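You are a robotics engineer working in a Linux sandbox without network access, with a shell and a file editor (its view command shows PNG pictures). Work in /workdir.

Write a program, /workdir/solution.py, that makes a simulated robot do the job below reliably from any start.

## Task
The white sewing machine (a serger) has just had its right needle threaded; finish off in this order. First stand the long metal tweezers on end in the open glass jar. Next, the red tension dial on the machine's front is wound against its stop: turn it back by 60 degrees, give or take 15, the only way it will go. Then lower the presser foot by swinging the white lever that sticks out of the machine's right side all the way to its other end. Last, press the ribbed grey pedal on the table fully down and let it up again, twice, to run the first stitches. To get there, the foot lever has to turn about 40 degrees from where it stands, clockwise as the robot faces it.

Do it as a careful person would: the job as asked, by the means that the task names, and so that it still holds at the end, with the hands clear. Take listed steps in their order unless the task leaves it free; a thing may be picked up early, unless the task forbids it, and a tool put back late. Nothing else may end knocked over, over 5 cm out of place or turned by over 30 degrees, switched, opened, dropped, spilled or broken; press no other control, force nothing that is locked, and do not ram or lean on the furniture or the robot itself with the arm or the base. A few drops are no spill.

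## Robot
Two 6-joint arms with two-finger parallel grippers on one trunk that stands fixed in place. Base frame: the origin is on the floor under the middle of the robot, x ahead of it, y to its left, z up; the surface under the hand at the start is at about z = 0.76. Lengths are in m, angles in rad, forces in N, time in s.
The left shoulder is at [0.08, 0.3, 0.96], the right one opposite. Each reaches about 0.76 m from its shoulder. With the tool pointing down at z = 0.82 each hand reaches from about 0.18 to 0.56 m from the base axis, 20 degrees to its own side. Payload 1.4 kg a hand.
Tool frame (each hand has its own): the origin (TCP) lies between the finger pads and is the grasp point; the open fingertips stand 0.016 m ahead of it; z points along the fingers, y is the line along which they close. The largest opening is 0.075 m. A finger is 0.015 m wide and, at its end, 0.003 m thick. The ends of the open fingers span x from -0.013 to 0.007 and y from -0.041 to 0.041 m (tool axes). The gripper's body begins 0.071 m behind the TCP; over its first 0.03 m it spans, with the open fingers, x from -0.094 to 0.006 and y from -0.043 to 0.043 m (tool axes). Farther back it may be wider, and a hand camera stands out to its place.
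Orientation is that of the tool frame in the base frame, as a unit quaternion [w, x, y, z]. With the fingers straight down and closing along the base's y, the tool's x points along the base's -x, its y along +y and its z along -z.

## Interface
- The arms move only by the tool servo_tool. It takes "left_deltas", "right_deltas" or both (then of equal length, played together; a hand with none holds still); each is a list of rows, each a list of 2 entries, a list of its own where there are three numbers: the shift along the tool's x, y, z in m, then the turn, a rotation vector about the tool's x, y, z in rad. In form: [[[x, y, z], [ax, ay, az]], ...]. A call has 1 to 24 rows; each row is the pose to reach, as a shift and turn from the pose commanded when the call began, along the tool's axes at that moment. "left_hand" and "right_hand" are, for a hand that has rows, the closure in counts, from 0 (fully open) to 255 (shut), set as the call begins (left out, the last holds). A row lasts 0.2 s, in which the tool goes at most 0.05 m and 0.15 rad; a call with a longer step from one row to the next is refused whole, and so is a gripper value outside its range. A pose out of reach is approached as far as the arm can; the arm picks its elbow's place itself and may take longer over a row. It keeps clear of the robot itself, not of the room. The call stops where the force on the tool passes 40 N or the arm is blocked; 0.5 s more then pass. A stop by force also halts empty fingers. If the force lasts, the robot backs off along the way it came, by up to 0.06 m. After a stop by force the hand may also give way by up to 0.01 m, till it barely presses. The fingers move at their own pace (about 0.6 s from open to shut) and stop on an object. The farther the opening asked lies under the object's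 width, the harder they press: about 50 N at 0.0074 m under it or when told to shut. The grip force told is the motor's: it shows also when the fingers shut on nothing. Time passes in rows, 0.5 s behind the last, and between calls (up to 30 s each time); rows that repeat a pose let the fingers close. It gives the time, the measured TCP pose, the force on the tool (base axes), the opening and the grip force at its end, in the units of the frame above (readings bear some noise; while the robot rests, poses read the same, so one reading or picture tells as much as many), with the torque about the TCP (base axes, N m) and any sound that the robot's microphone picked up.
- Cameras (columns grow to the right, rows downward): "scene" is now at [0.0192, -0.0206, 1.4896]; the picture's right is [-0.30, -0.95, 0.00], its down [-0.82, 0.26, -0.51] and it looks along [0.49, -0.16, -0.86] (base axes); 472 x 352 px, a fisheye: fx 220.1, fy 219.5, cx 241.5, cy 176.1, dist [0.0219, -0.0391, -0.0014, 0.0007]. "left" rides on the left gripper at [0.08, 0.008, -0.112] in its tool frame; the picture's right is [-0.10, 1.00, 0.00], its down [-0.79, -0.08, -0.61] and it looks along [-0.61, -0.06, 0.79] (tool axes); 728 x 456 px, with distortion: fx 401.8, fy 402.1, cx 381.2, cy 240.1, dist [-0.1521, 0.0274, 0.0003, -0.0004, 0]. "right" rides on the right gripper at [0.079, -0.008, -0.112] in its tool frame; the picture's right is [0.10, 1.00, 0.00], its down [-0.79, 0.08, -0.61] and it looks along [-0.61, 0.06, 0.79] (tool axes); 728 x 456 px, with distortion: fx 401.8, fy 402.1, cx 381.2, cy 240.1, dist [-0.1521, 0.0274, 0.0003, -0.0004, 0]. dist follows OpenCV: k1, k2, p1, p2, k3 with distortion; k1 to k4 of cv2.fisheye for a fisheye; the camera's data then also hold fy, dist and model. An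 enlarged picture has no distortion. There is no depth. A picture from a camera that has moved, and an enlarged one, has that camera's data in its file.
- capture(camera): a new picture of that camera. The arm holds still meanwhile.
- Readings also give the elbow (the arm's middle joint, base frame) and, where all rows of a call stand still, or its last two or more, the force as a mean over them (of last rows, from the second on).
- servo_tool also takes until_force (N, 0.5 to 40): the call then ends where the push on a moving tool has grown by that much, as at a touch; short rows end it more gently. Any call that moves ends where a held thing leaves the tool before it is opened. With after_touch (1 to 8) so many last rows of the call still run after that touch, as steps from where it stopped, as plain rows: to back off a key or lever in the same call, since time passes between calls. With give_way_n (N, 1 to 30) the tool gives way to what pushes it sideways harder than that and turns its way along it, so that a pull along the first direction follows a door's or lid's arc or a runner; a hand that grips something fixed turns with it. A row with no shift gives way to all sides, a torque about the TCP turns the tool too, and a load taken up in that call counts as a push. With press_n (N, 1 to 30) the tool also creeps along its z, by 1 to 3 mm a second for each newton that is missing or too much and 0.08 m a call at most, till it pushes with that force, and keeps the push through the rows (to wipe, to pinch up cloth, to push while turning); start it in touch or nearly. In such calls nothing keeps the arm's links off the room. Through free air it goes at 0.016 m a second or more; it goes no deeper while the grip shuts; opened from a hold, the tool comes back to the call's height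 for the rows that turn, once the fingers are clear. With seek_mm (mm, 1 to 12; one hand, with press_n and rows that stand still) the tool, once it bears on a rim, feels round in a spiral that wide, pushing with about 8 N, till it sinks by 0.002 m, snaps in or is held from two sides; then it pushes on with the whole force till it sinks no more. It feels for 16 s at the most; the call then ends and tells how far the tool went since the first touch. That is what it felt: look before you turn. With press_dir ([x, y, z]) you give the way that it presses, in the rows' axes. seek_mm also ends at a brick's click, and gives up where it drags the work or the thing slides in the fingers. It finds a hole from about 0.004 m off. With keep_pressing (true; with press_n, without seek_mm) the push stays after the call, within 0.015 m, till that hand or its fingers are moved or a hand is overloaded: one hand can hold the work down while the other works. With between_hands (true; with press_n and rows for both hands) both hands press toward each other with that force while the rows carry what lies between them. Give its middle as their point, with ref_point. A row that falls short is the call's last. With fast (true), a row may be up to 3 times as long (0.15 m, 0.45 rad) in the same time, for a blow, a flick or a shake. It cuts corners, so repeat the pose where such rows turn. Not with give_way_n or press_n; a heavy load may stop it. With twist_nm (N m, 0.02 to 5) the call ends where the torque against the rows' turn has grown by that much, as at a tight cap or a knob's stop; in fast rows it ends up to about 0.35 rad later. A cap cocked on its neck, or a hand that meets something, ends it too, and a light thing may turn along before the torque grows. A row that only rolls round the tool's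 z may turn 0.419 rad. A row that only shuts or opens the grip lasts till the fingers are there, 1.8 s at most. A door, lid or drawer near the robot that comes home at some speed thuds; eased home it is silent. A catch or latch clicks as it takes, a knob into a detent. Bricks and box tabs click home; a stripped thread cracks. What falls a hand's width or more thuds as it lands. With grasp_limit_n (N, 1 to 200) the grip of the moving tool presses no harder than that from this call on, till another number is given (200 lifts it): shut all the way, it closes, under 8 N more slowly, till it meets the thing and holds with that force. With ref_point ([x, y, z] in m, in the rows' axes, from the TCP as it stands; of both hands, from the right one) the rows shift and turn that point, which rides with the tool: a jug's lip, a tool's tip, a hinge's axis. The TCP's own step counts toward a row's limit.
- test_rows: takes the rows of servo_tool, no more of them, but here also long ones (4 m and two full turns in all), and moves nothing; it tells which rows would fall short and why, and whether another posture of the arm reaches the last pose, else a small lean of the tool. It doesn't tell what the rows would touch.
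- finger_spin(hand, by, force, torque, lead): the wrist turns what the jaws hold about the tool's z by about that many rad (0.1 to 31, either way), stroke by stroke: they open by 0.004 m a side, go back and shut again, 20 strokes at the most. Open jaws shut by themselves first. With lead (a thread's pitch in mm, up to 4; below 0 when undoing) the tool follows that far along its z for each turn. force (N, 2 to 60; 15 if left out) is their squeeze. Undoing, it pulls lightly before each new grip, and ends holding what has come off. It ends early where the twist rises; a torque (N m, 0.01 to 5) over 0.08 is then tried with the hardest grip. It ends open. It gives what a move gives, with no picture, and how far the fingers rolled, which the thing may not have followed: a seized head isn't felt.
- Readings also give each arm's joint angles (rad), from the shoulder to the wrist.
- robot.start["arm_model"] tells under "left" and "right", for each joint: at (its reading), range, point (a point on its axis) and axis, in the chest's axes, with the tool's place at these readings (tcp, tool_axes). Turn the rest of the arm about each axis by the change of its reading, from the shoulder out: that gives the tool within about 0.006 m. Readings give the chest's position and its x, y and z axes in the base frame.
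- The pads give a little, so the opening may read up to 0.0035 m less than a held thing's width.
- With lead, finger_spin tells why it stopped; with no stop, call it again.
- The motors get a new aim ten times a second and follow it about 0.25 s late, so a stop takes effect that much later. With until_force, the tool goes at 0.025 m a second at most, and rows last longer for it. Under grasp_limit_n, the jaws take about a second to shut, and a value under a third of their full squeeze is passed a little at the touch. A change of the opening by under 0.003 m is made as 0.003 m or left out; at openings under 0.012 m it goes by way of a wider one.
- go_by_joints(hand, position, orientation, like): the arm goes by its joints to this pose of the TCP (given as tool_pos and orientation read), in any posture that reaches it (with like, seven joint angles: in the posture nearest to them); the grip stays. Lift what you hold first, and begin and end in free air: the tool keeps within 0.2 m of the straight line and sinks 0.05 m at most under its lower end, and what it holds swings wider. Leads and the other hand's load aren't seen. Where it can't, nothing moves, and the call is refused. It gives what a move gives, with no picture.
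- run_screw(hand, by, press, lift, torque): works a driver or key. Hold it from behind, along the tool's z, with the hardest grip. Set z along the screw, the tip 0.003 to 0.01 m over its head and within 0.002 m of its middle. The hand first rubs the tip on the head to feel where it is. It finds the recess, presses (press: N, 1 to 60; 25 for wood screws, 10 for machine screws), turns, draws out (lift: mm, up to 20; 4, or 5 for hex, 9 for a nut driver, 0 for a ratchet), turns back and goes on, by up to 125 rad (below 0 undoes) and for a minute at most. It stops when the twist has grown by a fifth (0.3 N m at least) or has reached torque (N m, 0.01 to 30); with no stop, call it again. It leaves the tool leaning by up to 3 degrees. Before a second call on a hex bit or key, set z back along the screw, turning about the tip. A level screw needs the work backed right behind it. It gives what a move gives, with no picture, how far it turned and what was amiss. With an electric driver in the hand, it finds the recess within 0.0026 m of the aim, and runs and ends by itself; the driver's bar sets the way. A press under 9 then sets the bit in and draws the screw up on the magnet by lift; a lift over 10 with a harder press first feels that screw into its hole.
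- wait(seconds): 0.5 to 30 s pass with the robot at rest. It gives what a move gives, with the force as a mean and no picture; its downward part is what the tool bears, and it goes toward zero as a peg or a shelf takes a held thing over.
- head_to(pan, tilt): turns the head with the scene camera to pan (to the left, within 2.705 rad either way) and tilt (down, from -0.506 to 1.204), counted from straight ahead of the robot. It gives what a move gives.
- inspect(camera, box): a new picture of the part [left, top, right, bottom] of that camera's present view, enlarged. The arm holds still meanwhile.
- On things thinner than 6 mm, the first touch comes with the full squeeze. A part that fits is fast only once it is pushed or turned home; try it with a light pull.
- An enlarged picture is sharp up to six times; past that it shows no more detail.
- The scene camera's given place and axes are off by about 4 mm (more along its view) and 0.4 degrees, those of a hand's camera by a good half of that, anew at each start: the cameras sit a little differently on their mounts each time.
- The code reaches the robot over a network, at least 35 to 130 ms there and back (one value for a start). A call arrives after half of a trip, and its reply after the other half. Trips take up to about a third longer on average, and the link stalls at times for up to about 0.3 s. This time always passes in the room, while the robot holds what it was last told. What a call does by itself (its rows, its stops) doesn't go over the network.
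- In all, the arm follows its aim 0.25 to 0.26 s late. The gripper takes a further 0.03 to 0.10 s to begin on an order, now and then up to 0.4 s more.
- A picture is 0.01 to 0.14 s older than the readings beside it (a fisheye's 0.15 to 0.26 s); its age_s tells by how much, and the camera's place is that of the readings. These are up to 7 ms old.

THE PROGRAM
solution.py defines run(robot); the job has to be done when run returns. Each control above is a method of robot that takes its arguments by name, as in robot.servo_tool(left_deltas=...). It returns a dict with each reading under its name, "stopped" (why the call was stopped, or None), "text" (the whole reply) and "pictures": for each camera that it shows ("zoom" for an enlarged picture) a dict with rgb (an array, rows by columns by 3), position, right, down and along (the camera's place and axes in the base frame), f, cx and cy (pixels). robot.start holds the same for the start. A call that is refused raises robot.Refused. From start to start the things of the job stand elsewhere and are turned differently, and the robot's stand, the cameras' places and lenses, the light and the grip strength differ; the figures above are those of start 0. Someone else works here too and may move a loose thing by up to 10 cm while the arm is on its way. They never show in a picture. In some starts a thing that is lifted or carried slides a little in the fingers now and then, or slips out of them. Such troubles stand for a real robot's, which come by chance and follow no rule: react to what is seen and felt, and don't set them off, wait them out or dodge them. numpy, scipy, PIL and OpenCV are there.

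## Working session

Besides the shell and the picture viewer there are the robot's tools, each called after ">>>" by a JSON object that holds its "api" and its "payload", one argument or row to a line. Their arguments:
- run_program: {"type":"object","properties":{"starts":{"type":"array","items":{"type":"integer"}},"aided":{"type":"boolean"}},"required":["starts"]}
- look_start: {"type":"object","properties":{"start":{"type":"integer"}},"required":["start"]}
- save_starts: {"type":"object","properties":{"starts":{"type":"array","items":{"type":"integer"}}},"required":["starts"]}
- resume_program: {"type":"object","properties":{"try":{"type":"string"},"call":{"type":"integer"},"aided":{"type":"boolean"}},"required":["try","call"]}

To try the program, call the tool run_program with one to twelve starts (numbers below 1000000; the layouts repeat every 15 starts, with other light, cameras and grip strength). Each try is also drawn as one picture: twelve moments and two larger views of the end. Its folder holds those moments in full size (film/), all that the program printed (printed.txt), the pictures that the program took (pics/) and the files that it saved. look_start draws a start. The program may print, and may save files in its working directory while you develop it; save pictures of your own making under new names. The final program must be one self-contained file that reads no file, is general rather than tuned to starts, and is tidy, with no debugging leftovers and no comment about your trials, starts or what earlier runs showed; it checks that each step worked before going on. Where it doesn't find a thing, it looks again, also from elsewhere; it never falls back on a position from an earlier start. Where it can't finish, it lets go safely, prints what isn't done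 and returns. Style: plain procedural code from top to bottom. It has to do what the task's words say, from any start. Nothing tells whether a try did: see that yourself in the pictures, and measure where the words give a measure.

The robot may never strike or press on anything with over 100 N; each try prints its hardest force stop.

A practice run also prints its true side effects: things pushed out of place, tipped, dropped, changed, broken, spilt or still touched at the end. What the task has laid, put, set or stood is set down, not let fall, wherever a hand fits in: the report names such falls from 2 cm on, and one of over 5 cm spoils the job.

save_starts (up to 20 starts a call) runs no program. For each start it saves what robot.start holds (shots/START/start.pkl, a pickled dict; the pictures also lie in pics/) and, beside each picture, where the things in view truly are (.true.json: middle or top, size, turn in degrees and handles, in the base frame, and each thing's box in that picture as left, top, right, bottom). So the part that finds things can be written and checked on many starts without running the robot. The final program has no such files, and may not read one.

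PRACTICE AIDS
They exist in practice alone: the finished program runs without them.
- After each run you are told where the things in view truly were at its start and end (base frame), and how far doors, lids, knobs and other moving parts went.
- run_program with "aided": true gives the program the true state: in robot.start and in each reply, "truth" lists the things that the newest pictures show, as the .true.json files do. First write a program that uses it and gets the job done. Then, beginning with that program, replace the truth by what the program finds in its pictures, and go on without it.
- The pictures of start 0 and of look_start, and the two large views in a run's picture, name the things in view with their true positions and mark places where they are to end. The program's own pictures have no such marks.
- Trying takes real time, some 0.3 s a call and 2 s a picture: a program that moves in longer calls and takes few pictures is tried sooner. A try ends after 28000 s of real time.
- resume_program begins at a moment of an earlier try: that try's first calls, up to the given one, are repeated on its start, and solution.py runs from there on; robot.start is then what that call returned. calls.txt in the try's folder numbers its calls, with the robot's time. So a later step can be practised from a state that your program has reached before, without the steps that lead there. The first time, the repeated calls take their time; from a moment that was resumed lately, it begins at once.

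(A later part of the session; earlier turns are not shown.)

```bash
cd /workdir; ls dev runs | head -100; wc -l dev/p[0-9]_*.py dev/devutil.py
```

```text
dev:
build.sh
calib_dev.py
common.py
devutil.py
e0.py
e1.py
e2.py
e3.py
e4.py
e5.py
e6.py
e7.py
e8.py
edit.py
layouts.py
lib0.py
mont.py
off.py
old
p1_head.py
p2_geom.py
p3_move.py
p4_cam.py
p5_plan.py
p6_see.py
p7_find.py
p8_tweezers.py
p9_controls.py
t_plan.py
t_tw.py

runs:
002_start1
003_start0
004_start0
005_start1
005_start10
005_start12
005_start13
005_start2
005_start4
005_start5
005_start8
006_start9
007_start0
007_start4
008_start0
008_start13
008_start7
009_start0
009_start13
009_start7
010_start0
010_start5
011_start1
011_start11
011_start4
012_start18
012_start24
012_start28
012_start4
013_start17
013_start37
013_start42
014_start19
014_start20
014_start21
014_start43
   73 dev/p1_head.py
  145 dev/p2_geom.py
  106 dev/p3_move.py
   94 dev/p4_cam.py
   78 dev/p5_plan.py
  167 dev/p6_see.py
  120 dev/p7_find.py
  127 dev/p8_tweezers.py
  187 dev/p9_controls.py
   28 dev/devutil.py
 1125 total
```

```bash
cd /workdir; cat dev/p1_head.py dev/p2_geom.py dev/p3_move.py
```

```text
"""Finish off at the serger: tweezers into the jar, red dial back, foot lever down, pedal twice.

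The head camera finds the things; the hand cameras and touch do the fine work, since the arms'
readings are a few millimetres and degrees off.
"""
from itertools import product

import cv2
import numpy as np
from scipy.optimize import least_squares
from scipy.spatial.transform import Rotation

UP = np.array([0.0, 0.0, 1.0])
TABLE = 0.76
HEAD = np.array([0.015, 0.0, 1.49])

# The arms: link lengths, joint ranges and balls (x, y, z, radius in tool axes) that cover a hand.
SIDE = {"left": 1, "right": -1}
OTHER = {"left": "right", "right": "left"}
ARM_BASE = np.array([0.06, 0.3, 0.96])
SHOULDER, UPPER_ARM, FOREARM, WRIST, FOREARM_BEND = 0.02, 0.264, 0.2523, 0.074, 0.240
WRIST_TO_TCP = np.array([0.044, 0.0, 0.165])
JOINT_LOW = np.array([-2.58, -1.535, 0.42, -1.535, 0.035, -2.059])
JOINT_HIGH = np.array([3.01, 2.059, 3.054, 1.535, 3.106, 2.059])
RAISED = np.array([0.0, -0.6, 1.3, 0.6, np.pi / 2, 0.0])
FINGER_BALLS = np.array([[0, 0, 0.005, 0.012], [-0.012, 0, -0.022, 0.02]])
HAND_BALLS = np.array([
    [-0.02, 0, -0.05, 0.028], [-0.076, 0.018, -0.064, 0.02], [-0.076, -0.018, -0.064, 0.02],
    [-0.044, 0.02, -0.08, 0.033], [-0.044, -0.02, -0.08, 0.033], [-0.044, 0, -0.125, 0.035],
    [-0.044, 0, -0.165, 0.04], [0.035, 0, -0.122, 0.012], [0.087, 0, -0.121, 0.018]])
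TOOL_BALLS = np.vstack([FINGER_BALLS, HAND_BALLS])
FINGERTIP = 0.016
BEAM = ([-0.085, -0.43, 0.785], [0.162, 0.43, 0.862])
ROBOT_BOXES = [BEAM, ([-0.12, -0.05, 0.0], [-0.02, 0.05, 1.6]),                      # the head's mast
               ([0.02, 0.26, 0.86], [0.1, 0.34, 0.92]), ([0.02, -0.34, 0.86], [0.1, -0.26, 0.92])]    # the arms' feet

# The serger in its own axes: from the red dial's face, x into the machine, y to the left, z up.
DIAL_HEIGHT, DIAL_TURN = 0.266, np.radians(60)
DIAL_RADIUS, DIAL_LENGTH = 0.0088, 0.014
DIAL_MIDDLES = np.array([[DIAL_LENGTH / 2, -0.0263 * k, 0.0] for k in range(4)])
DIAL_COLOURS = [(1, 6, 150), (60, 24, 90), (21, 7, 160), (111, 12, 105)]    # hue, its spread, least saturation
LEVER_PIVOT = np.array([0.079, -0.113, -0.102])
LEVER_UP, LEVER_DOWN = np.radians(36), np.radians(-8)      # above the level
LEVER_OUT, LEVER_TOP = 0.047, 0.015                        # the thumb plate, along and over the lever's line
MACHINE_BOXES = [
    ([0.0, -0.11, -0.27], [0.35, 0.19, 0.06]),          # body
    ([0.05, -0.135, -0.27], [0.35, 0.0, -0.045]),       # knobs and handwheel on its side
    ([-0.09, 0.045, -0.27], [0.02, 0.19, -0.15]),       # bed
    ([-0.18, -0.115, -0.27], [0.02, -0.025, -0.215]),   # open front cover
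    ([-0.07, -0.115, -0.27], [0.02, 0.05, -0.21]),
    ([-0.08, -0.48, -0.27], [0.35, -0.1, -0.235]),      # board and cords
    ([-0.2, -0.46, -0.27], [-0.1, -0.365, -0.24]),      # socket
    ([-0.17, -0.432, -0.27], [-0.1, -0.394, -0.203]),   # plug
    ([0.04, -0.48, -0.27], [0.35, -0.36, -0.12]),       # thread cones
    ([-1.5, -1.0, -1.0], [1.0, -0.48, 1.0])]            # window side

TWEEZERS_LENGTH, GRIP_FROM_END = 0.15, 0.022
JAR_RADIUS, JAR_HEIGHT, JAR_FLOOR = 0.036, 0.098, 0.007
RING_RADIUS, RING_HEIGHT = 0.0285, 0.081      # the golden ring round the jar's neck

PEDAL_SLOPE, PEDAL_HEIGHT, RIB_PITCH = np.radians(12), 0.043, 0.0107

# How far an arm may truly be from its readings: six joint zeros, then its base's shift and tilt.
ERROR_SPREAD = np.r_[np.radians([0.8, 0.8, 0.8, 4, 3, 2]), 0.02, 0.015, 0.015, np.radians([0.7, 1, 1])]
NO_ERROR = np.zeros(12)
SIGHTINGS = 7
HINT, SURE = 0.3, 0.55    # match scores at which a thing may be there, and is

now = {}      # the newest readings
world = {}    # what has been found so far
arms = {}     # for each hand: its camera's mount, its sightings of the dials and the error fitted to them


# ---------------------------------------------------------------- geometry

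def unit(v):
    return np.asarray(v, float) / np.linalg.norm(v)


def turn(vector):
    return Rotation.from_rotvec(vector).as_matrix()


def turn_about(axis, angles):
    return turn(np.multiply.outer(angles, np.eye(3)[axis]))


def turn_between(axes_from, axes_to):
    return Rotation.from_matrix(axes_from.T @ axes_to).as_rotvec()


def level(angle):
    return np.array([np.cos(angle), np.sin(angle), 0.0])


def at_machine(point):
    return world["dial"] + np.asarray(point) @ world["axes"].T


def arm_places(hand, q, error=None):
    """Shoulder, elbow, wrist, wrist motor, TCP and tool axes for one or many sets of joint readings."""
    s = SIDE[hand]
    error = arms[hand]["error"] if error is None else error
    q = np.moveaxis(q + error[:6], -1, 0)
    yaw = turn(error[9:]) @ turn_about(2, -s * q[0])
    shoulder = ARM_BASE * [1, s, 1] + error[6:9] + SHOULDER * yaw[..., 0]
    elbow = shoulder + UPPER_ARM * (yaw @ turn_about(1, q[1]))[..., 2]
    wrist = elbow + FOREARM * (yaw @ turn_about(1, q[1] + q[2] - FOREARM_BEND))[..., 2]
    pitched = yaw @ turn_about(1, q[1] + q[2] + q[3])
    knuckle = wrist + WRIST * pitched[..., 2]
    axes = pitched @ turn_about(0, -s * (q[4] - np.pi / 2)) @ turn_about(2, -s * q[5])
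    return shoulder, elbow, wrist, knuckle - 0.055 * pitched[..., 0], knuckle + axes @ WRIST_TO_TCP, axes


def joints_for(hand, tcp, axes):
    """Joint readings that give this pose; for a pose out of reach they lie outside their ranges."""
    s = SIDE[hand]
    error = arms[hand]["error"]
    knuckle = turn(-error[9:]) @ (tcp - axes @ WRIST_TO_TCP - ARM_BASE * [1, s, 1] - error[6:9])
    yaw = np.arctan2(knuckle[1], knuckle[0])
    local = turn_about(2, -yaw) @ turn(-error[9:]) @ axes
    pitch = np.arctan2(local[0, 2], local[2, 2]) % (2 * np.pi)
    out = np.hypot(knuckle[0], knuckle[1]) - SHOULDER - WRIST * np.sin(pitch)
    high = knuckle[2] - WRIST * np.cos(pitch)
    elbow = np.arccos(np.clip((out ** 2 + high ** 2 - UPPER_ARM ** 2 - FOREARM ** 2) / (2 * UPPER_ARM * FOREARM), -1, 1))
    lean = np.arctan2(out, high) - np.arctan2(FOREARM * np.sin(elbow), UPPER_ARM + FOREARM * np.cos(elbow))
    swing = np.pi / 2 + s * np.arcsin(np.clip(local[1, 2], -1, 1))
    roll = -s * np.arctan2(local[1, 0], local[1, 1])
    return np.array([-s * yaw, lean, elbow + FOREARM_BEND, pitch - lean - elbow - FOREARM_BEND, swing, roll]) - error[:6]


def joint_room(q):
    return min(np.min(q - JOINT_LOW), np.min(JOINT_HIGH - q))


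def arm_balls(hand, q, tool_balls):
    """Middles and radii of balls that cover the arm; the tool's balls come first."""
    shoulder, elbow, wrist, motor, tcp, axes = arm_places(hand, np.atleast_2d(q))
    tool = tcp[:, None] + np.einsum("nij,kj->nki", axes, tool_balls[:, :3])
    steps = np.linspace(0, 1, 6)[None, :, None]
    forearm = wrist[:, None] + steps * (elbow - wrist)[:, None]
    upper_arm = elbow[:, None] + steps[:, 1:] * (shoulder - elbow)[:, None]
    radii = np.r_[tool_balls[:, 3], 0.04, 0.045, [0.035] * 4, 0.05, [0.033] * 4, 0.05]
    return np.concatenate([tool, motor[:, None], forearm, upper_arm], axis=1), radii


def box_distance(points, low, high):
    outside = np.maximum(np.array(low) - points, points - np.array(high))
    return np.linalg.norm(np.maximum(outside, 0), axis=-1) + np.minimum(outside.max(axis=-1), 0)


def fixed_room(points):
    """How far points are from the serger, the things round it and the pedal."""
    local = (points - world["dial"]) @ world["axes"]
    room = [box_distance(local, low, high) for low, high in MACHINE_BOXES]
    if "pedal" in world:
        local = (points - world["pedal"][0]) @ world["pedal"][1]
        room.append(box_distance(local, [-0.07, -0.047, -0.06], [0.07, 0.047, 0.003]))
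    return np.min(room, axis=0)


def clearance(hand, q, tool_balls):
    """The least room between the arm at these joint angles and all that is known to be about."""
    balls, radii = arm_balls(hand, q, tool_balls)
    count = len(tool_balls)
    room = [balls[..., 2] - TABLE, fixed_room(balls)]
    if "jar" in world:
        top = world["jar"][2] + (0.05 if world.get("jar filled") else 0.0)
        aside = np.linalg.norm(balls[..., :2] - world["jar"][:2], axis=-1) - JAR_RADIUS
        aside -= 0.02 * bool(world.get("jar filled"))
        room.append(box_distance(np.stack([aside, balls[..., 2]], axis=-1), [-1, 0], [0, top]))
    least = (np.min(room, axis=0) - radii).min()
    for low, high in ROBOT_BOXES:
        least = min(least, (box_distance(balls[:, :-2], low, high) - radii[:-2]).min())
    own = np.linalg.norm(balls[:, :count, None] - balls[:, None, count + 4:], axis=-1)
    least = min(least, (own - radii[:count, None] - radii[count + 4:]).min())
    others, other_radii = arm_balls(OTHER[hand], joints(OTHER[hand]), TOOL_BALLS)
    between = np.linalg.norm(balls[:, :, None] - others[0], axis=-1) - radii[:, None] - other_radii
    return min(least, between.min())


def pose_room(hand, poses, tool_balls=HAND_BALLS):
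    """How comfortable a series of poses is: above 0 it can be done, from 1 on with ease."""
    qs = np.array([joints_for(hand, *one) for one in poses])
    if joint_room(qs) < 0.04:
        return -1.0
    return min((joint_room(qs) - 0.04) / 0.2, (clearance(hand, qs, tool_balls) - 0.008) / 0.025, 1.0)


def joint_line(q_from, q_to):
    return np.linspace(q_from, q_to, int(np.abs(q_to - q_from).max() / 0.02) + 2)


def free_way(hand, q_from, q_to, tool_balls):
    """Joint angles along a way through free air, by one stop-over if need be; None if there is none.

    The way stays above the height of the jar, which someone may have moved.
    """
    def margins(q):
        balls, radii = arm_balls(hand, q, tool_balls)
        return np.array([clearance(hand, q, tool_balls), (balls[..., 2] - radii).min() - TABLE - JAR_HEIGHT])

    need = np.minimum(0.025, np.minimum(margins(q_from), margins(q_to)) - 0.004)
    direct = joint_line(q_from, q_to)
    if np.all(margins(direct) >= need):
        return direct
    chance = np.random.default_rng(0)
    stops = (q_from + chance.random((900, 1)) * (q_to - q_from)
             + chance.normal(size=(900, 6)) * chance.random((900, 1)) * 0.8)
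    lengths = np.linalg.norm(stops - q_from, axis=1) + np.linalg.norm(stops - q_to, axis=1)
    for stop in stops[np.argsort(lengths)]:
        if joint_room(stop) > 0.1 and np.all(margins(stop) >= need):
            way = np.vstack([joint_line(q_from, stop), joint_line(stop, q_to)[1:]])
            if np.all(margins(way) >= need):
                return way
    return None


# ---------------------------------------------------------------- moving

def call(control, **arguments):
    reply = control(**arguments)
    now.update(reply)
    return reply


def joints(hand):
    return np.delete(np.array(now[hand + "_joint angles"], float), 2)


def pose(hand):
    return arm_places(hand, joints(hand))[4:]


def force(hand):
    return np.array(now[hand + "_ft_force"])


def play(robot, hand, way, **options):
    """One call along these joint readings, as steps from the first of them."""
    tcps, axes = arm_places(hand, np.array(way), NO_ERROR)[4:]
    rows = [[(axes[0].T @ (tcp - tcps[0])).tolist(), turn_between(axes[0], turned).tolist()]
            for tcp, turned in zip(tcps[1:], axes[1:])]
    return call(robot.servo_tool, **{hand + "_deltas": rows}, **options)


def trace(robot, hand, poses, **options):
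    """One call from where the hand is through these poses."""
    return play(robot, hand, [joints(hand)] + [joints_for(hand, *one) for one in poses], **options)


def move(robot, hand, tcp, axes, step=0.02, **options):
    here, turned = pose(hand)
    spin = turn_between(turned, axes)
    count = int(np.clip(np.ceil(max(np.linalg.norm(tcp - here) / step, np.linalg.norm(spin) / 0.1)), 1, 24))
    parts = np.arange(1, count + 1) / count
    return trace(robot, hand, [(here + (tcp - here) * part, turned @ turn(spin * part)) for part in parts], **options)


def settle(robot, hand, tcp, axes, within=0.002, step=0.02):
    """Go straight to a pose, adding what is missing until the sticking joints have got there."""
    for _ in range(8):
        here, turned = pose(hand)
        if np.linalg.norm(tcp - here) < within and np.linalg.norm(turn_between(turned, axes)) < 10 * within + 0.01:
            return
        if move(robot, hand, tcp, axes, step)["stopped"] and np.linalg.norm(tcp - pose(hand)[0]) > 0.02:
            raise RuntimeError(f"the {hand} arm was stopped: {now['stopped']}")


def set_opening(robot, hand, opening, **options):
    closure = int(round(255 * (1 - opening / 0.075)))
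    return play(robot, hand, [joints(hand)] * 5, **{hand + "_hand": closure}, **options)


def follow(robot, hand, way):
    """Go along a finely stepped way of joint readings, in rows as long as the arm takes them."""
    tcps, axes = arm_places(hand, way, NO_ERROR)[4:]
    kept = [0]
    for k in range(2, len(way)):
        if np.linalg.norm(tcps[k] - tcps[kept[-1]]) > 0.045 or np.linalg.norm(turn_between(axes[kept[-1]], axes[k])) > 0.14:
            kept.append(k - 1)
    kept.append(len(way) - 1)
    for first in range(0, len(kept) - 1, 24):
        if play(robot, hand, way[kept[first:first + 25]])["stopped"]:
            raise RuntimeError(f"the {hand} arm was stopped: {now['stopped']}")


def travel(robot, hand, q_to, load=(), within=0.01):
    """Go through free air to these joint readings; `load` holds balls that cover what the hand carries."""
    way = free_way(hand, joints(hand), q_to, np.vstack([TOOL_BALLS, *load]))
    if way is None:
        raise RuntimeError(f"no free way for the {hand} arm")
    follow(robot, hand, way)
    settle(robot, hand, *arm_places(hand, q_to)[4:], within=within)


def rest(robot, hand):
    if np.abs(joints(hand) - RAISED).max() > 0.15:
        travel(robot, hand, RAISED, within=0.03)


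def push_home(robot, hand, course, least, lead=9):
    """Push along a course (poses a millimetre apart) to a stop that lies past its pose number `least`.

    The soft arm pushes the harder the farther its aim is ahead, so the aim goes on until the hand no
    longer follows. The push is taken off again at the end. Gives the number of the pose reached.
    """
    places = np.array([tcp for tcp, _ in course])
    aim = joints(hand)
    reached = [0]
    while len(reached) < 40 and reached[-1] < len(course) - 1:
        goal = joints_for(hand, *course[min(reached[-1] + lead, len(course) - 1)])
        way = np.linspace(aim, aim + goal - joints(hand), 4)
        if play(robot, hand, way)["stopped"]:
            return reached[-1]
        aim = way[-1]
        reached.append(int(np.argmin(np.linalg.norm(places - pose(hand)[0], axis=1))))
        log('push',reached[-1],(pose(hand)[0]-places[reached[-1]])*1000,np.degrees(turn_between(course[reached[-1]][1],pose(hand)[1])).round(1),force(hand),extra(now))
        if len(reached) > 3 and least <= reached[-1] <= reached[-3] + 1:
            break
    play(robot, hand, np.linspace(aim, joints(hand), 3 + len(reached) // 2))
    return max(reached)
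```

```bash
cd /workdir; cat dev/p4_cam.py dev/p5_plan.py dev/p6_see.py
```

```text
# ---------------------------------------------------------------- cameras

def camera_axes(picture):
    return np.array([picture["right"], picture["down"], picture["along"]], float)


def project(picture, points):
    """Pixels at which points of the base frame show in a picture."""
    x, y, z = np.moveaxis((np.asarray(points, float) - picture["position"]) @ camera_axes(picture).T, -1, 0)
    if picture.get("model") == "fisheye":
        aside = np.hypot(x, y) + 1e-12
        angle = np.arctan2(aside, z)
        scale = angle * np.polyval([*picture["dist"][::-1], 1], angle ** 2) / aside
    else:
        scale = 1 / np.maximum(z, 1e-3)
        if picture.get("model") == "radial":
            scale = scale * np.polyval([picture["dist"][1], picture["dist"][0], 1], (x * x + y * y) * scale ** 2)
    return np.stack([picture["cx"] + picture["f"] * x * scale,
                     picture["cy"] + picture.get("fy", picture["f"]) * y * scale], axis=-1)


def head_view(robot, point):
    """Turn the head to a point and take the wide picture."""
    x, y, z = point - HEAD
    call(robot.head_to, pan=float(np.arctan2(y, x)), tilt=float(min(1.2, np.arctan2(-z, np.hypot(x, y)))))
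    call(robot.wait, seconds=0.5)
    return call(robot.capture, camera="scene")["pictures"]["scene"]


def enlarged(robot, camera, wide, point, reach):
    """An enlarged picture that shows about `reach` metres to each side of a point."""
    height, width = wide["rgb"].shape[:2]
    half = min(wide["f"] * reach / np.linalg.norm(point - wide["position"]), height / 2 - 1)
    u, v = np.clip(project(wide, point), half, [width - half - 1, height - half - 1])
    box = [int(round(edge)) for edge in (u - half, v - half, u + half, v + half)]
    return call(robot.inspect, camera=camera, box=box)["pictures"]["zoom"]


def head_look(robot, point, reach):
    return enlarged(robot, "scene", head_view(robot, point), point, reach)


def hand_view(robot, hand):
    """The hand camera's picture, with the place and axes that the camera truly has."""
    call(robot.wait, seconds=0.5)
    return on_hand(hand, call(robot.capture, camera=hand)["pictures"][hand])


def on_hand(hand, picture):
    tcp, axes = pose(hand)
    place, turned = arms[hand]["camera"]
    right, down, along = turned @ axes.T
    return dict(picture, position=tcp + axes @ place, right=right, down=down, along=along)


def hand_look(robot, hand, point, reach):
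    return on_hand(hand, enlarged(robot, hand, hand_view(robot, hand), point, reach))


def rays(picture, pixels):
    """The directions in which an enlarged picture's pixels look, in the base frame."""
    ways = np.c_[(pixels - [picture["cx"], picture["cy"]]) / picture["f"], np.ones(len(pixels))] @ camera_axes(picture)
    return ways / np.linalg.norm(ways, axis=1, keepdims=True)


def at_height(eye, ways, height):
    return eye + ways * (height - eye[2]) / ways[..., 2:]


def view_choices(hand, point, toward, near, far):
    """Joint readings with which the hand's camera sees a point past the fingers, about from the side `toward`."""
    chance = np.random.default_rng(0)
    place, turned = arms[hand]["camera"]
    sight = unit(turned.T @ [0, -0.29, 1])
    choices = []
    for _ in range(700):
        back = unit(toward + chance.uniform(-0.45, 0.45, 3))
        axes = turn(back * chance.uniform(0, 2 * np.pi)) @ Rotation.align_vectors([-back], [sight])[0].as_matrix()
        q = joints_for(hand, point + back * chance.uniform(near, far) - axes @ place, axes)
        if joint_room(q) > 0.15 and clearance(hand, q, TOOL_BALLS) > 0.055:
            choices.append(q)
    return np.array(choices).reshape(-1, 6)


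def look_from_above(robot, hand, point, reach, near_to):
    """A hand camera's picture of a place on the table, from a posture near to given joint readings, or None."""
    choices = view_choices(hand, point, UP, 0.27, 0.33)
    for q in sorted(choices, key=lambda q: np.linalg.norm(q - near_to))[:5]:
        if free_way(hand, joints(hand), q, TOOL_BALLS) is not None:
            travel(robot, hand, q)
            return hand_look(robot, hand, point, reach)
    return None


# ---------------------------------------------------------------- planning the tweezers' way

def pick_poses(middle, to_tips, grip):
    """The poses for taking the tweezers, and their free end and its direction in the tool's axes.

    The poses are high above, just above, down on the table, and drawn out from under the robot's beam.
    A grip tells which end is taken (1 for the joined one), to which side of the tool's x the tweezers
    then run, and how far the fingers lean.
    """
    end, facing, tilt = grip
    along = to_tips * end
    z = -UP * np.cos(tilt) + along * np.sin(tilt)
    x = facing * (along * np.cos(tilt) + UP * np.sin(tilt))
    axes = np.column_stack([x, np.cross(z, x), z])
    tcp = middle - along * (TWEEZERS_LENGTH / 2 - GRIP_FROM_END) - z * (FINGERTIP - 0.004)
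    tcp[2] = TABLE + FINGERTIP * np.cos(tilt) + 0.003 * np.sin(tilt)
    tip = np.r_[middle[:2], TABLE + 0.004] + along * TWEEZERS_LENGTH / 2
    backs = np.arange(0, TWEEZERS_LENGTH, 0.005)
    under_beam = box_distance(tip + UP * 0.06 - np.outer(backs, along), *BEAM) < 0.012
    out = tcp - along * backs[under_beam].max(initial=0)
    places = [out + UP * 0.125, tcp + UP * 0.024, tcp, out + UP * 0.014]
    return [(place, axes) for place in places], (axes.T @ (tip - tcp), axes.T @ along)


def place_poses(held, heading, lean, aside):
    """Poses that have the held tweezers' free end beside the jar, over it, in its mouth and on its floor."""
    tip, along = held
    down = -UP * np.cos(lean) - level(heading) * np.sin(lean)
    ahead = level(heading) * np.cos(lean) - UP * np.sin(lean)
    fingers = unit(UP - along * along[2])
    axes = np.column_stack([down, ahead, np.cross(down, ahead)]) @ np.array([along, fingers, np.cross(along, fingers)])
    over = world["jar"] + UP * 0.035
    floor = world["jar"] - UP * 0.03 + down * (JAR_HEIGHT - JAR_FLOOR - 0.03) / np.cos(lean)
    places = [over + level(heading) * aside, over, world["jar"] - UP * 0.02, floor]
    return [(place - axes @ tip, axes) for place in places]


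def in_head_view(hand, hand_pose, points):
    """The share of these points that the head camera sees past the arm."""
    balls, radii = arm_balls(hand, joints_for(hand, *hand_pose), TOOL_BALLS)
    reach = np.linalg.norm(points - HEAD, axis=1, keepdims=True)
    ahead = ((points - HEAD) / reach) @ (balls[0] - HEAD).T
    hidden = (np.sum((balls[0] - HEAD) ** 2, axis=1) - ahead ** 2 < (radii + 0.004) ** 2) & (ahead > 0) & (ahead < reach)
    return 1 - hidden.any(axis=1).mean()


def plan_place(hand, held):
    """The best way to stand the held tweezers in the jar, with both in the head's view: its worth and manner."""
    rim = world["jar"] + RING_RADIUS * np.array([level(angle) for angle in np.arange(12) * np.pi / 6])
    best = (-1.0, None)
    for manner in product(np.radians(np.arange(0, 360, 15)), np.radians([10, 20]), (-0.07, 0.07)):
        poses = place_poses(held, *manner)
        room = pose_room(hand, poses)
        if room > 0:
            tcp, axes = poses[1]
            shaft = tcp + (held[0] - np.outer(np.linspace(0, 0.09, 7), held[1])) @ axes.T
            view = min(in_head_view(hand, one, points) for one in poses[:2] for points in (rim, shaft))
            view *= min(1.0, abs(axes[:, 1] @ unit(HEAD - tcp)) / 0.3)
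            best = max(best, (np.sqrt(room) * view ** 2 * (1 - 0.3 * manner[1]), manner), key=lambda choice: choice[0])
    return best


def plan_pick(middle, to_tips, hands):
    """The hand and the grip with which the tweezers can best be taken and stood in the jar, tips down if possible."""
    choices = []
    for hand in hands:
        for grip in [(end, facing, tilt) for end in (1, -1) for facing, tilt in ((1, -0.08), (1, 0.05), (1, 0.25), (-1, 0), (-1, 0.35))]:
            poses, held = pick_poses(middle, to_tips, grip)
            room = pose_room(hand, poses)
            worth = min(room, plan_place(hand, held)[0]) if room > 0 else -1
            if worth > 0:
                choices.append((worth * (1 + 0.3 * grip[0]), hand, grip))
    if not choices:
        raise RuntimeError("the tweezers can't be brought to the jar from where they lie")
    log([(round(float(c[0]),2),*c[1:]) for c in sorted(choices,reverse=True)[:4]])
    return max(choices)[1:]




# ---------------------------------------------------------------- seeing

def colour_spots(picture, hue, spread, saturation):
    """Middle and radius, in pixels, of each roundish spot of a colour."""
    hsv = cv2.cvtColor(cv2.GaussianBlur(picture["rgb"], (0, 0), 1.2), cv2.COLOR_RGB2HSV).astype(int)
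    mask = (abs((hsv[..., 0] - hue + 90) % 180 - 90) <= spread) & (hsv[..., 1] > saturation) & (hsv[..., 2] > 5)
    mask = cv2.morphologyEx(mask.astype(np.uint8), cv2.MORPH_OPEN, np.ones((5, 5)))
    spots = []
    for outline in cv2.findContours(mask, cv2.RETR_EXTERNAL, cv2.CHAIN_APPROX_NONE)[0]:
        hull = cv2.moments(cv2.convexHull(outline))
        radius = np.sqrt(hull["m00"] / np.pi)
        if radius > max(3, 0.6 * cv2.minEnclosingCircle(outline)[1]):
            spots.append([hull["m10"] / hull["m00"], hull["m01"] / hull["m00"], radius])
    return np.array(spots).reshape(-1, 3)


def see_dials(picture):
    """Pixels of the middles of the red, green, yellow and blue dial, or None if they aren't all in view."""
    reds, greens, yellows, blues = (colour_spots(picture, *colour) for colour in DIAL_COLOURS)
    best = (0.35, None)
    for red in reds:
        for blue in blues:
            pitch = np.linalg.norm(blue[:2] - red[:2]) / 3
            row = [red]
            for spots, share in ((greens, 1 / 3), (yellows, 2 / 3)):
                gaps = np.linalg.norm(spots - (red + share * (blue - red)), axis=1)
                row += [spots[np.argmin(gaps)]] if len(spots) else []
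            row = np.array(row + [blue])
            if len(row) == 4 and np.all((row[:, 2] > 0.25 * pitch) & (row[:, 2] < 0.55 * pitch)):
                misfit = np.abs(row - np.linspace(red, blue, 4)).max() / pitch
                best = min(best, (misfit, row[:, :2]), key=lambda choice: choice[0])
    return best[1]


def flat_view(picture, middle, axes, reach, step):
    """A picture laid on the plane of the first two axes: its colours, where they are known, and their places."""
    steps = np.arange(-round(reach / step), round(reach / step) + 1) * step
    places = middle + steps[None, :, None] * axes[:, 0] + steps[:, None, None] * axes[:, 1]
    pixels = project(picture, places).astype(np.float32)
    known = np.all((pixels > 1) & (pixels < np.array(picture["rgb"].shape[1::-1]) - 2), axis=-1)
    known &= (places - picture["position"]) @ picture["along"] > 0.5 * np.linalg.norm(places - picture["position"], axis=-1)
    colours = cv2.remap(picture["rgb"], pixels, None, cv2.INTER_LINEAR, borderMode=cv2.BORDER_REPLICATE)
    return colours.astype(np.float32), known, places


def best_match(evidence, pattern, angles, allowed=None):
    """Slide and turn a pattern over a map: the best score, its row and column, and the angle."""
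    middle = (pattern.shape[0] - 1) / 2

    def match(angle):
        turned = cv2.warpAffine(pattern, cv2.getRotationMatrix2D((middle, middle), -np.degrees(angle), 1), pattern.shape)
        scores = cv2.filter2D(evidence.astype(np.float32), -1, turned, borderType=cv2.BORDER_CONSTANT)
        _, score, _, (column, row) = cv2.minMaxLoc(scores if allowed is None else scores * allowed)
        return score, (row, column), angle

    angle = max(map(match, angles))[2]
    return max(map(match, angle + np.radians([-1, -0.5, 0, 0.5, 1])))


def pattern_grid(reach, step):
    steps = np.arange(-round(reach / step), round(reach / step) + 1) * step
    return np.meshgrid(steps, steps)


def share(mask):
    return (mask / mask.sum()).astype(np.float32)


def tweezers_pattern(step, flat, ends):
    """Tweezers with their tips toward +x: on edge they are a narrow V of lines, on the flat a pointed strip."""
    x, y = pattern_grid(0.09, step)
    if flat:
        outside = abs(y) - np.clip(0.13 * (0.08 - x), 0.0015, 0.004)
        metal, beside = outside < -0.0005, (outside > 0.003) & (outside < 0.008)
    else:
        outside = abs(y) - np.clip(0.0006 + 0.042 * (x + 0.06), 0.0006, None)
        metal, beside = np.exp(-(outside / 0.001) ** 2), (abs(outside) > 0.0025) & (outside < 0.008)
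    pattern = 0
    for end in ends:
        inward = TWEEZERS_LENGTH / 2 + end * x
        part = (inward > 0) & (inward < 0.025 + 0.025 * len(ends))
        pattern += 0.8 * share(metal * part) - 1.3 * share(beside * part)
        pattern += 0.2 * share(metal * part * (inward < 0.012)) - 0.3 * share(metal * (inward < 0) * (inward > -0.012))
    return pattern / len(ends)


def see_tweezers(picture, point, reach, ends=(1, -1), angles=np.radians(np.arange(0, 360, 2))):
    """The tweezers lying on the free table near a point: score, middle and the way to the tips.

    `ends` tells which of them to go by: 1 is the joined end, -1 that of the tips.
    """
    step = 0.0008
    matches = []
    for flat, height, width in ((False, 0.007, 7), (True, 0.004, 19)):
        colours, known, places = flat_view(picture, np.r_[point[:2], TABLE + height], np.eye(3), reach, step)
        blue = cv2.GaussianBlur(np.log(colours[..., 2] + 12), (0, 0), 0.7)
        bright = cv2.morphologyEx(blue, cv2.MORPH_TOPHAT, cv2.getStructuringElement(cv2.MORPH_ELLIPSE, (width, width)))
        evidence = (np.clip((bright - np.median(bright[known])) / (0.5 if flat else 0.25), 0, 1) - 0.2) * known
        score, place, angle = best_match(evidence, tweezers_pattern(step, flat, ends), angles, fixed_room(places) > 0.015)
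        matches.append((score * (0.8 if flat else 1.0), places[place], level(angle)))
    return max(matches, key=lambda match: match[0])


def see_strip(picture, empty, start, axes, span, leeway, angles):
    """A narrow strip that the `empty` view didn't show, running out from about `start` in the plane of two axes.

    Gives the score, the point that it runs out from and its direction.
    """
    step = 0.001
    (new, known, places), (old, _, _) = (flat_view(one, start, axes, span[1] + leeway, step) for one in (picture, empty))
    change = cv2.GaussianBlur(np.log(new + 8) - np.log(old + 8), (0, 0), 1.0)
    size = np.linalg.norm(change - np.median(change[known], axis=0), axis=-1)
    evidence = np.clip(size / (2.5 * np.median(size[known])) - 1, 0, 1) * known
    x, y = pattern_grid(span[1], step)
    part = (x > span[0]) & (x < span[1])
    pattern = share(part * np.exp(-(y / 0.003) ** 2)) - share(part & (abs(abs(y) - 0.013) < 0.003))
    score, place, angle = best_match(evidence, pattern, angles, np.linalg.norm(places - start, axis=-1) < leeway)
    log('strip',round(score,2))
    return score, places[place], axes[:, :2] @ level(angle)[:2]


def see_jar(picture, point, reach):
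    """The jar near a point, told by its golden ring: score and the middle of its mouth."""
    step = 0.0008
    colours, known, places = flat_view(picture, np.r_[point[:2], TABLE + RING_HEIGHT], np.eye(3), reach, step)
    red, green, blue = np.moveaxis(cv2.GaussianBlur(colours, (0, 0), 1.0), -1, 0)
    gold = (1.5 * green - 0.5 * red - blue) / (cv2.blur(green, (31, 31)) + 15)
    lines = cv2.morphologyEx(gold, cv2.MORPH_TOPHAT, cv2.getStructuringElement(cv2.MORPH_ELLIPSE, (13, 13)))
    off_ring = abs(np.hypot(*pattern_grid(0.04, step)) - RING_RADIUS)
    pattern = share(off_ring < 0.0012) - share((off_ring > 0.004) & (off_ring < 0.009))
    score, place, _ = best_match(np.clip(lines / 0.3, 0, 1) * known, pattern, [0.0])
    return score, np.r_[places[place][:2], TABLE + JAR_HEIGHT]


def see_pedal(picture, point, reach):
    """The pedal's nine dark ribs near a point: score, their middle and the axes of the raised pedal."""
    step = 0.001
    slope = turn_about(1, -PEDAL_SLOPE)
    colours, known, places = flat_view(picture, np.r_[point[:2], TABLE + PEDAL_HEIGHT], world["axes"] @ slope, reach, step)
    grey = cv2.GaussianBlur(np.log(colours.mean(axis=-1) + 8), (0, 0), 0.8)
    grooves = cv2.morphologyEx(grey, cv2.MORPH_BLACKHAT, np.ones((9, 9)))
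    x, y = pattern_grid(0.075, step)
    ribs = (abs(x) < 4.5 * RIB_PITCH) & (abs(y) < 0.033) & (np.cos(2 * np.pi * x / RIB_PITCH) > 0.5)
    between = (abs(x) < 0.056) & (abs(y) < 0.04) & ~cv2.dilate(ribs.astype(np.uint8), np.ones((5, 5))).astype(bool)
    score, place, angle = best_match(np.clip(grooves / 0.25, 0, 1) * known, share(ribs) - share(between),
                                     np.radians(np.arange(-40, 41, 2)))
    middle = at_height(picture["position"], places[place] - picture["position"], TABLE + PEDAL_HEIGHT)
    return score, middle, world["axes"] @ turn_about(2, angle) @ slope


def see_pointer(picture):
    """The angle of the dark mark on the red dial, clockwise from upright as one faces it, or None."""
    step = 0.0002
    colours, known, _ = flat_view(picture, world["dial"], world["axes"] @ [[0, 0], [0, -1], [1, 0]], 0.016, step)
    red, green, blue = np.moveaxis(np.log(cv2.GaussianBlur(colours, (0, 0), 1.0) + 5), -1, 0)
    reddish = (cv2.GaussianBlur(red - 2 * green + blue, (0, 0), 2) > 0.25) & (red > green) & known
    outlines = cv2.findContours(reddish.astype(np.uint8), cv2.RETR_EXTERNAL, cv2.CHAIN_APPROX_NONE)[0]
    if not outlines:
        return None
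    knob = cv2.fillConvexPoly(np.zeros_like(red), cv2.convexHull(max(outlines, key=cv2.contourArea)), 1)
    marks = cv2.morphologyEx(red, cv2.MORPH_BLACKHAT, np.ones((11, 11))) * cv2.erode(knob, np.ones((7, 7)))
    x, y = pattern_grid(0.004, step)
    pattern = share((abs(x) < 0.0024) & (abs(y) < 0.0004)) - share((abs(x) < 0.0024) & (abs(abs(y) - 0.0012) < 0.0005))
    score, _, angle = best_match(marks, pattern, np.radians(np.arange(-88, 89, 1.0)))
    return angle if score > 0.2 else None
```

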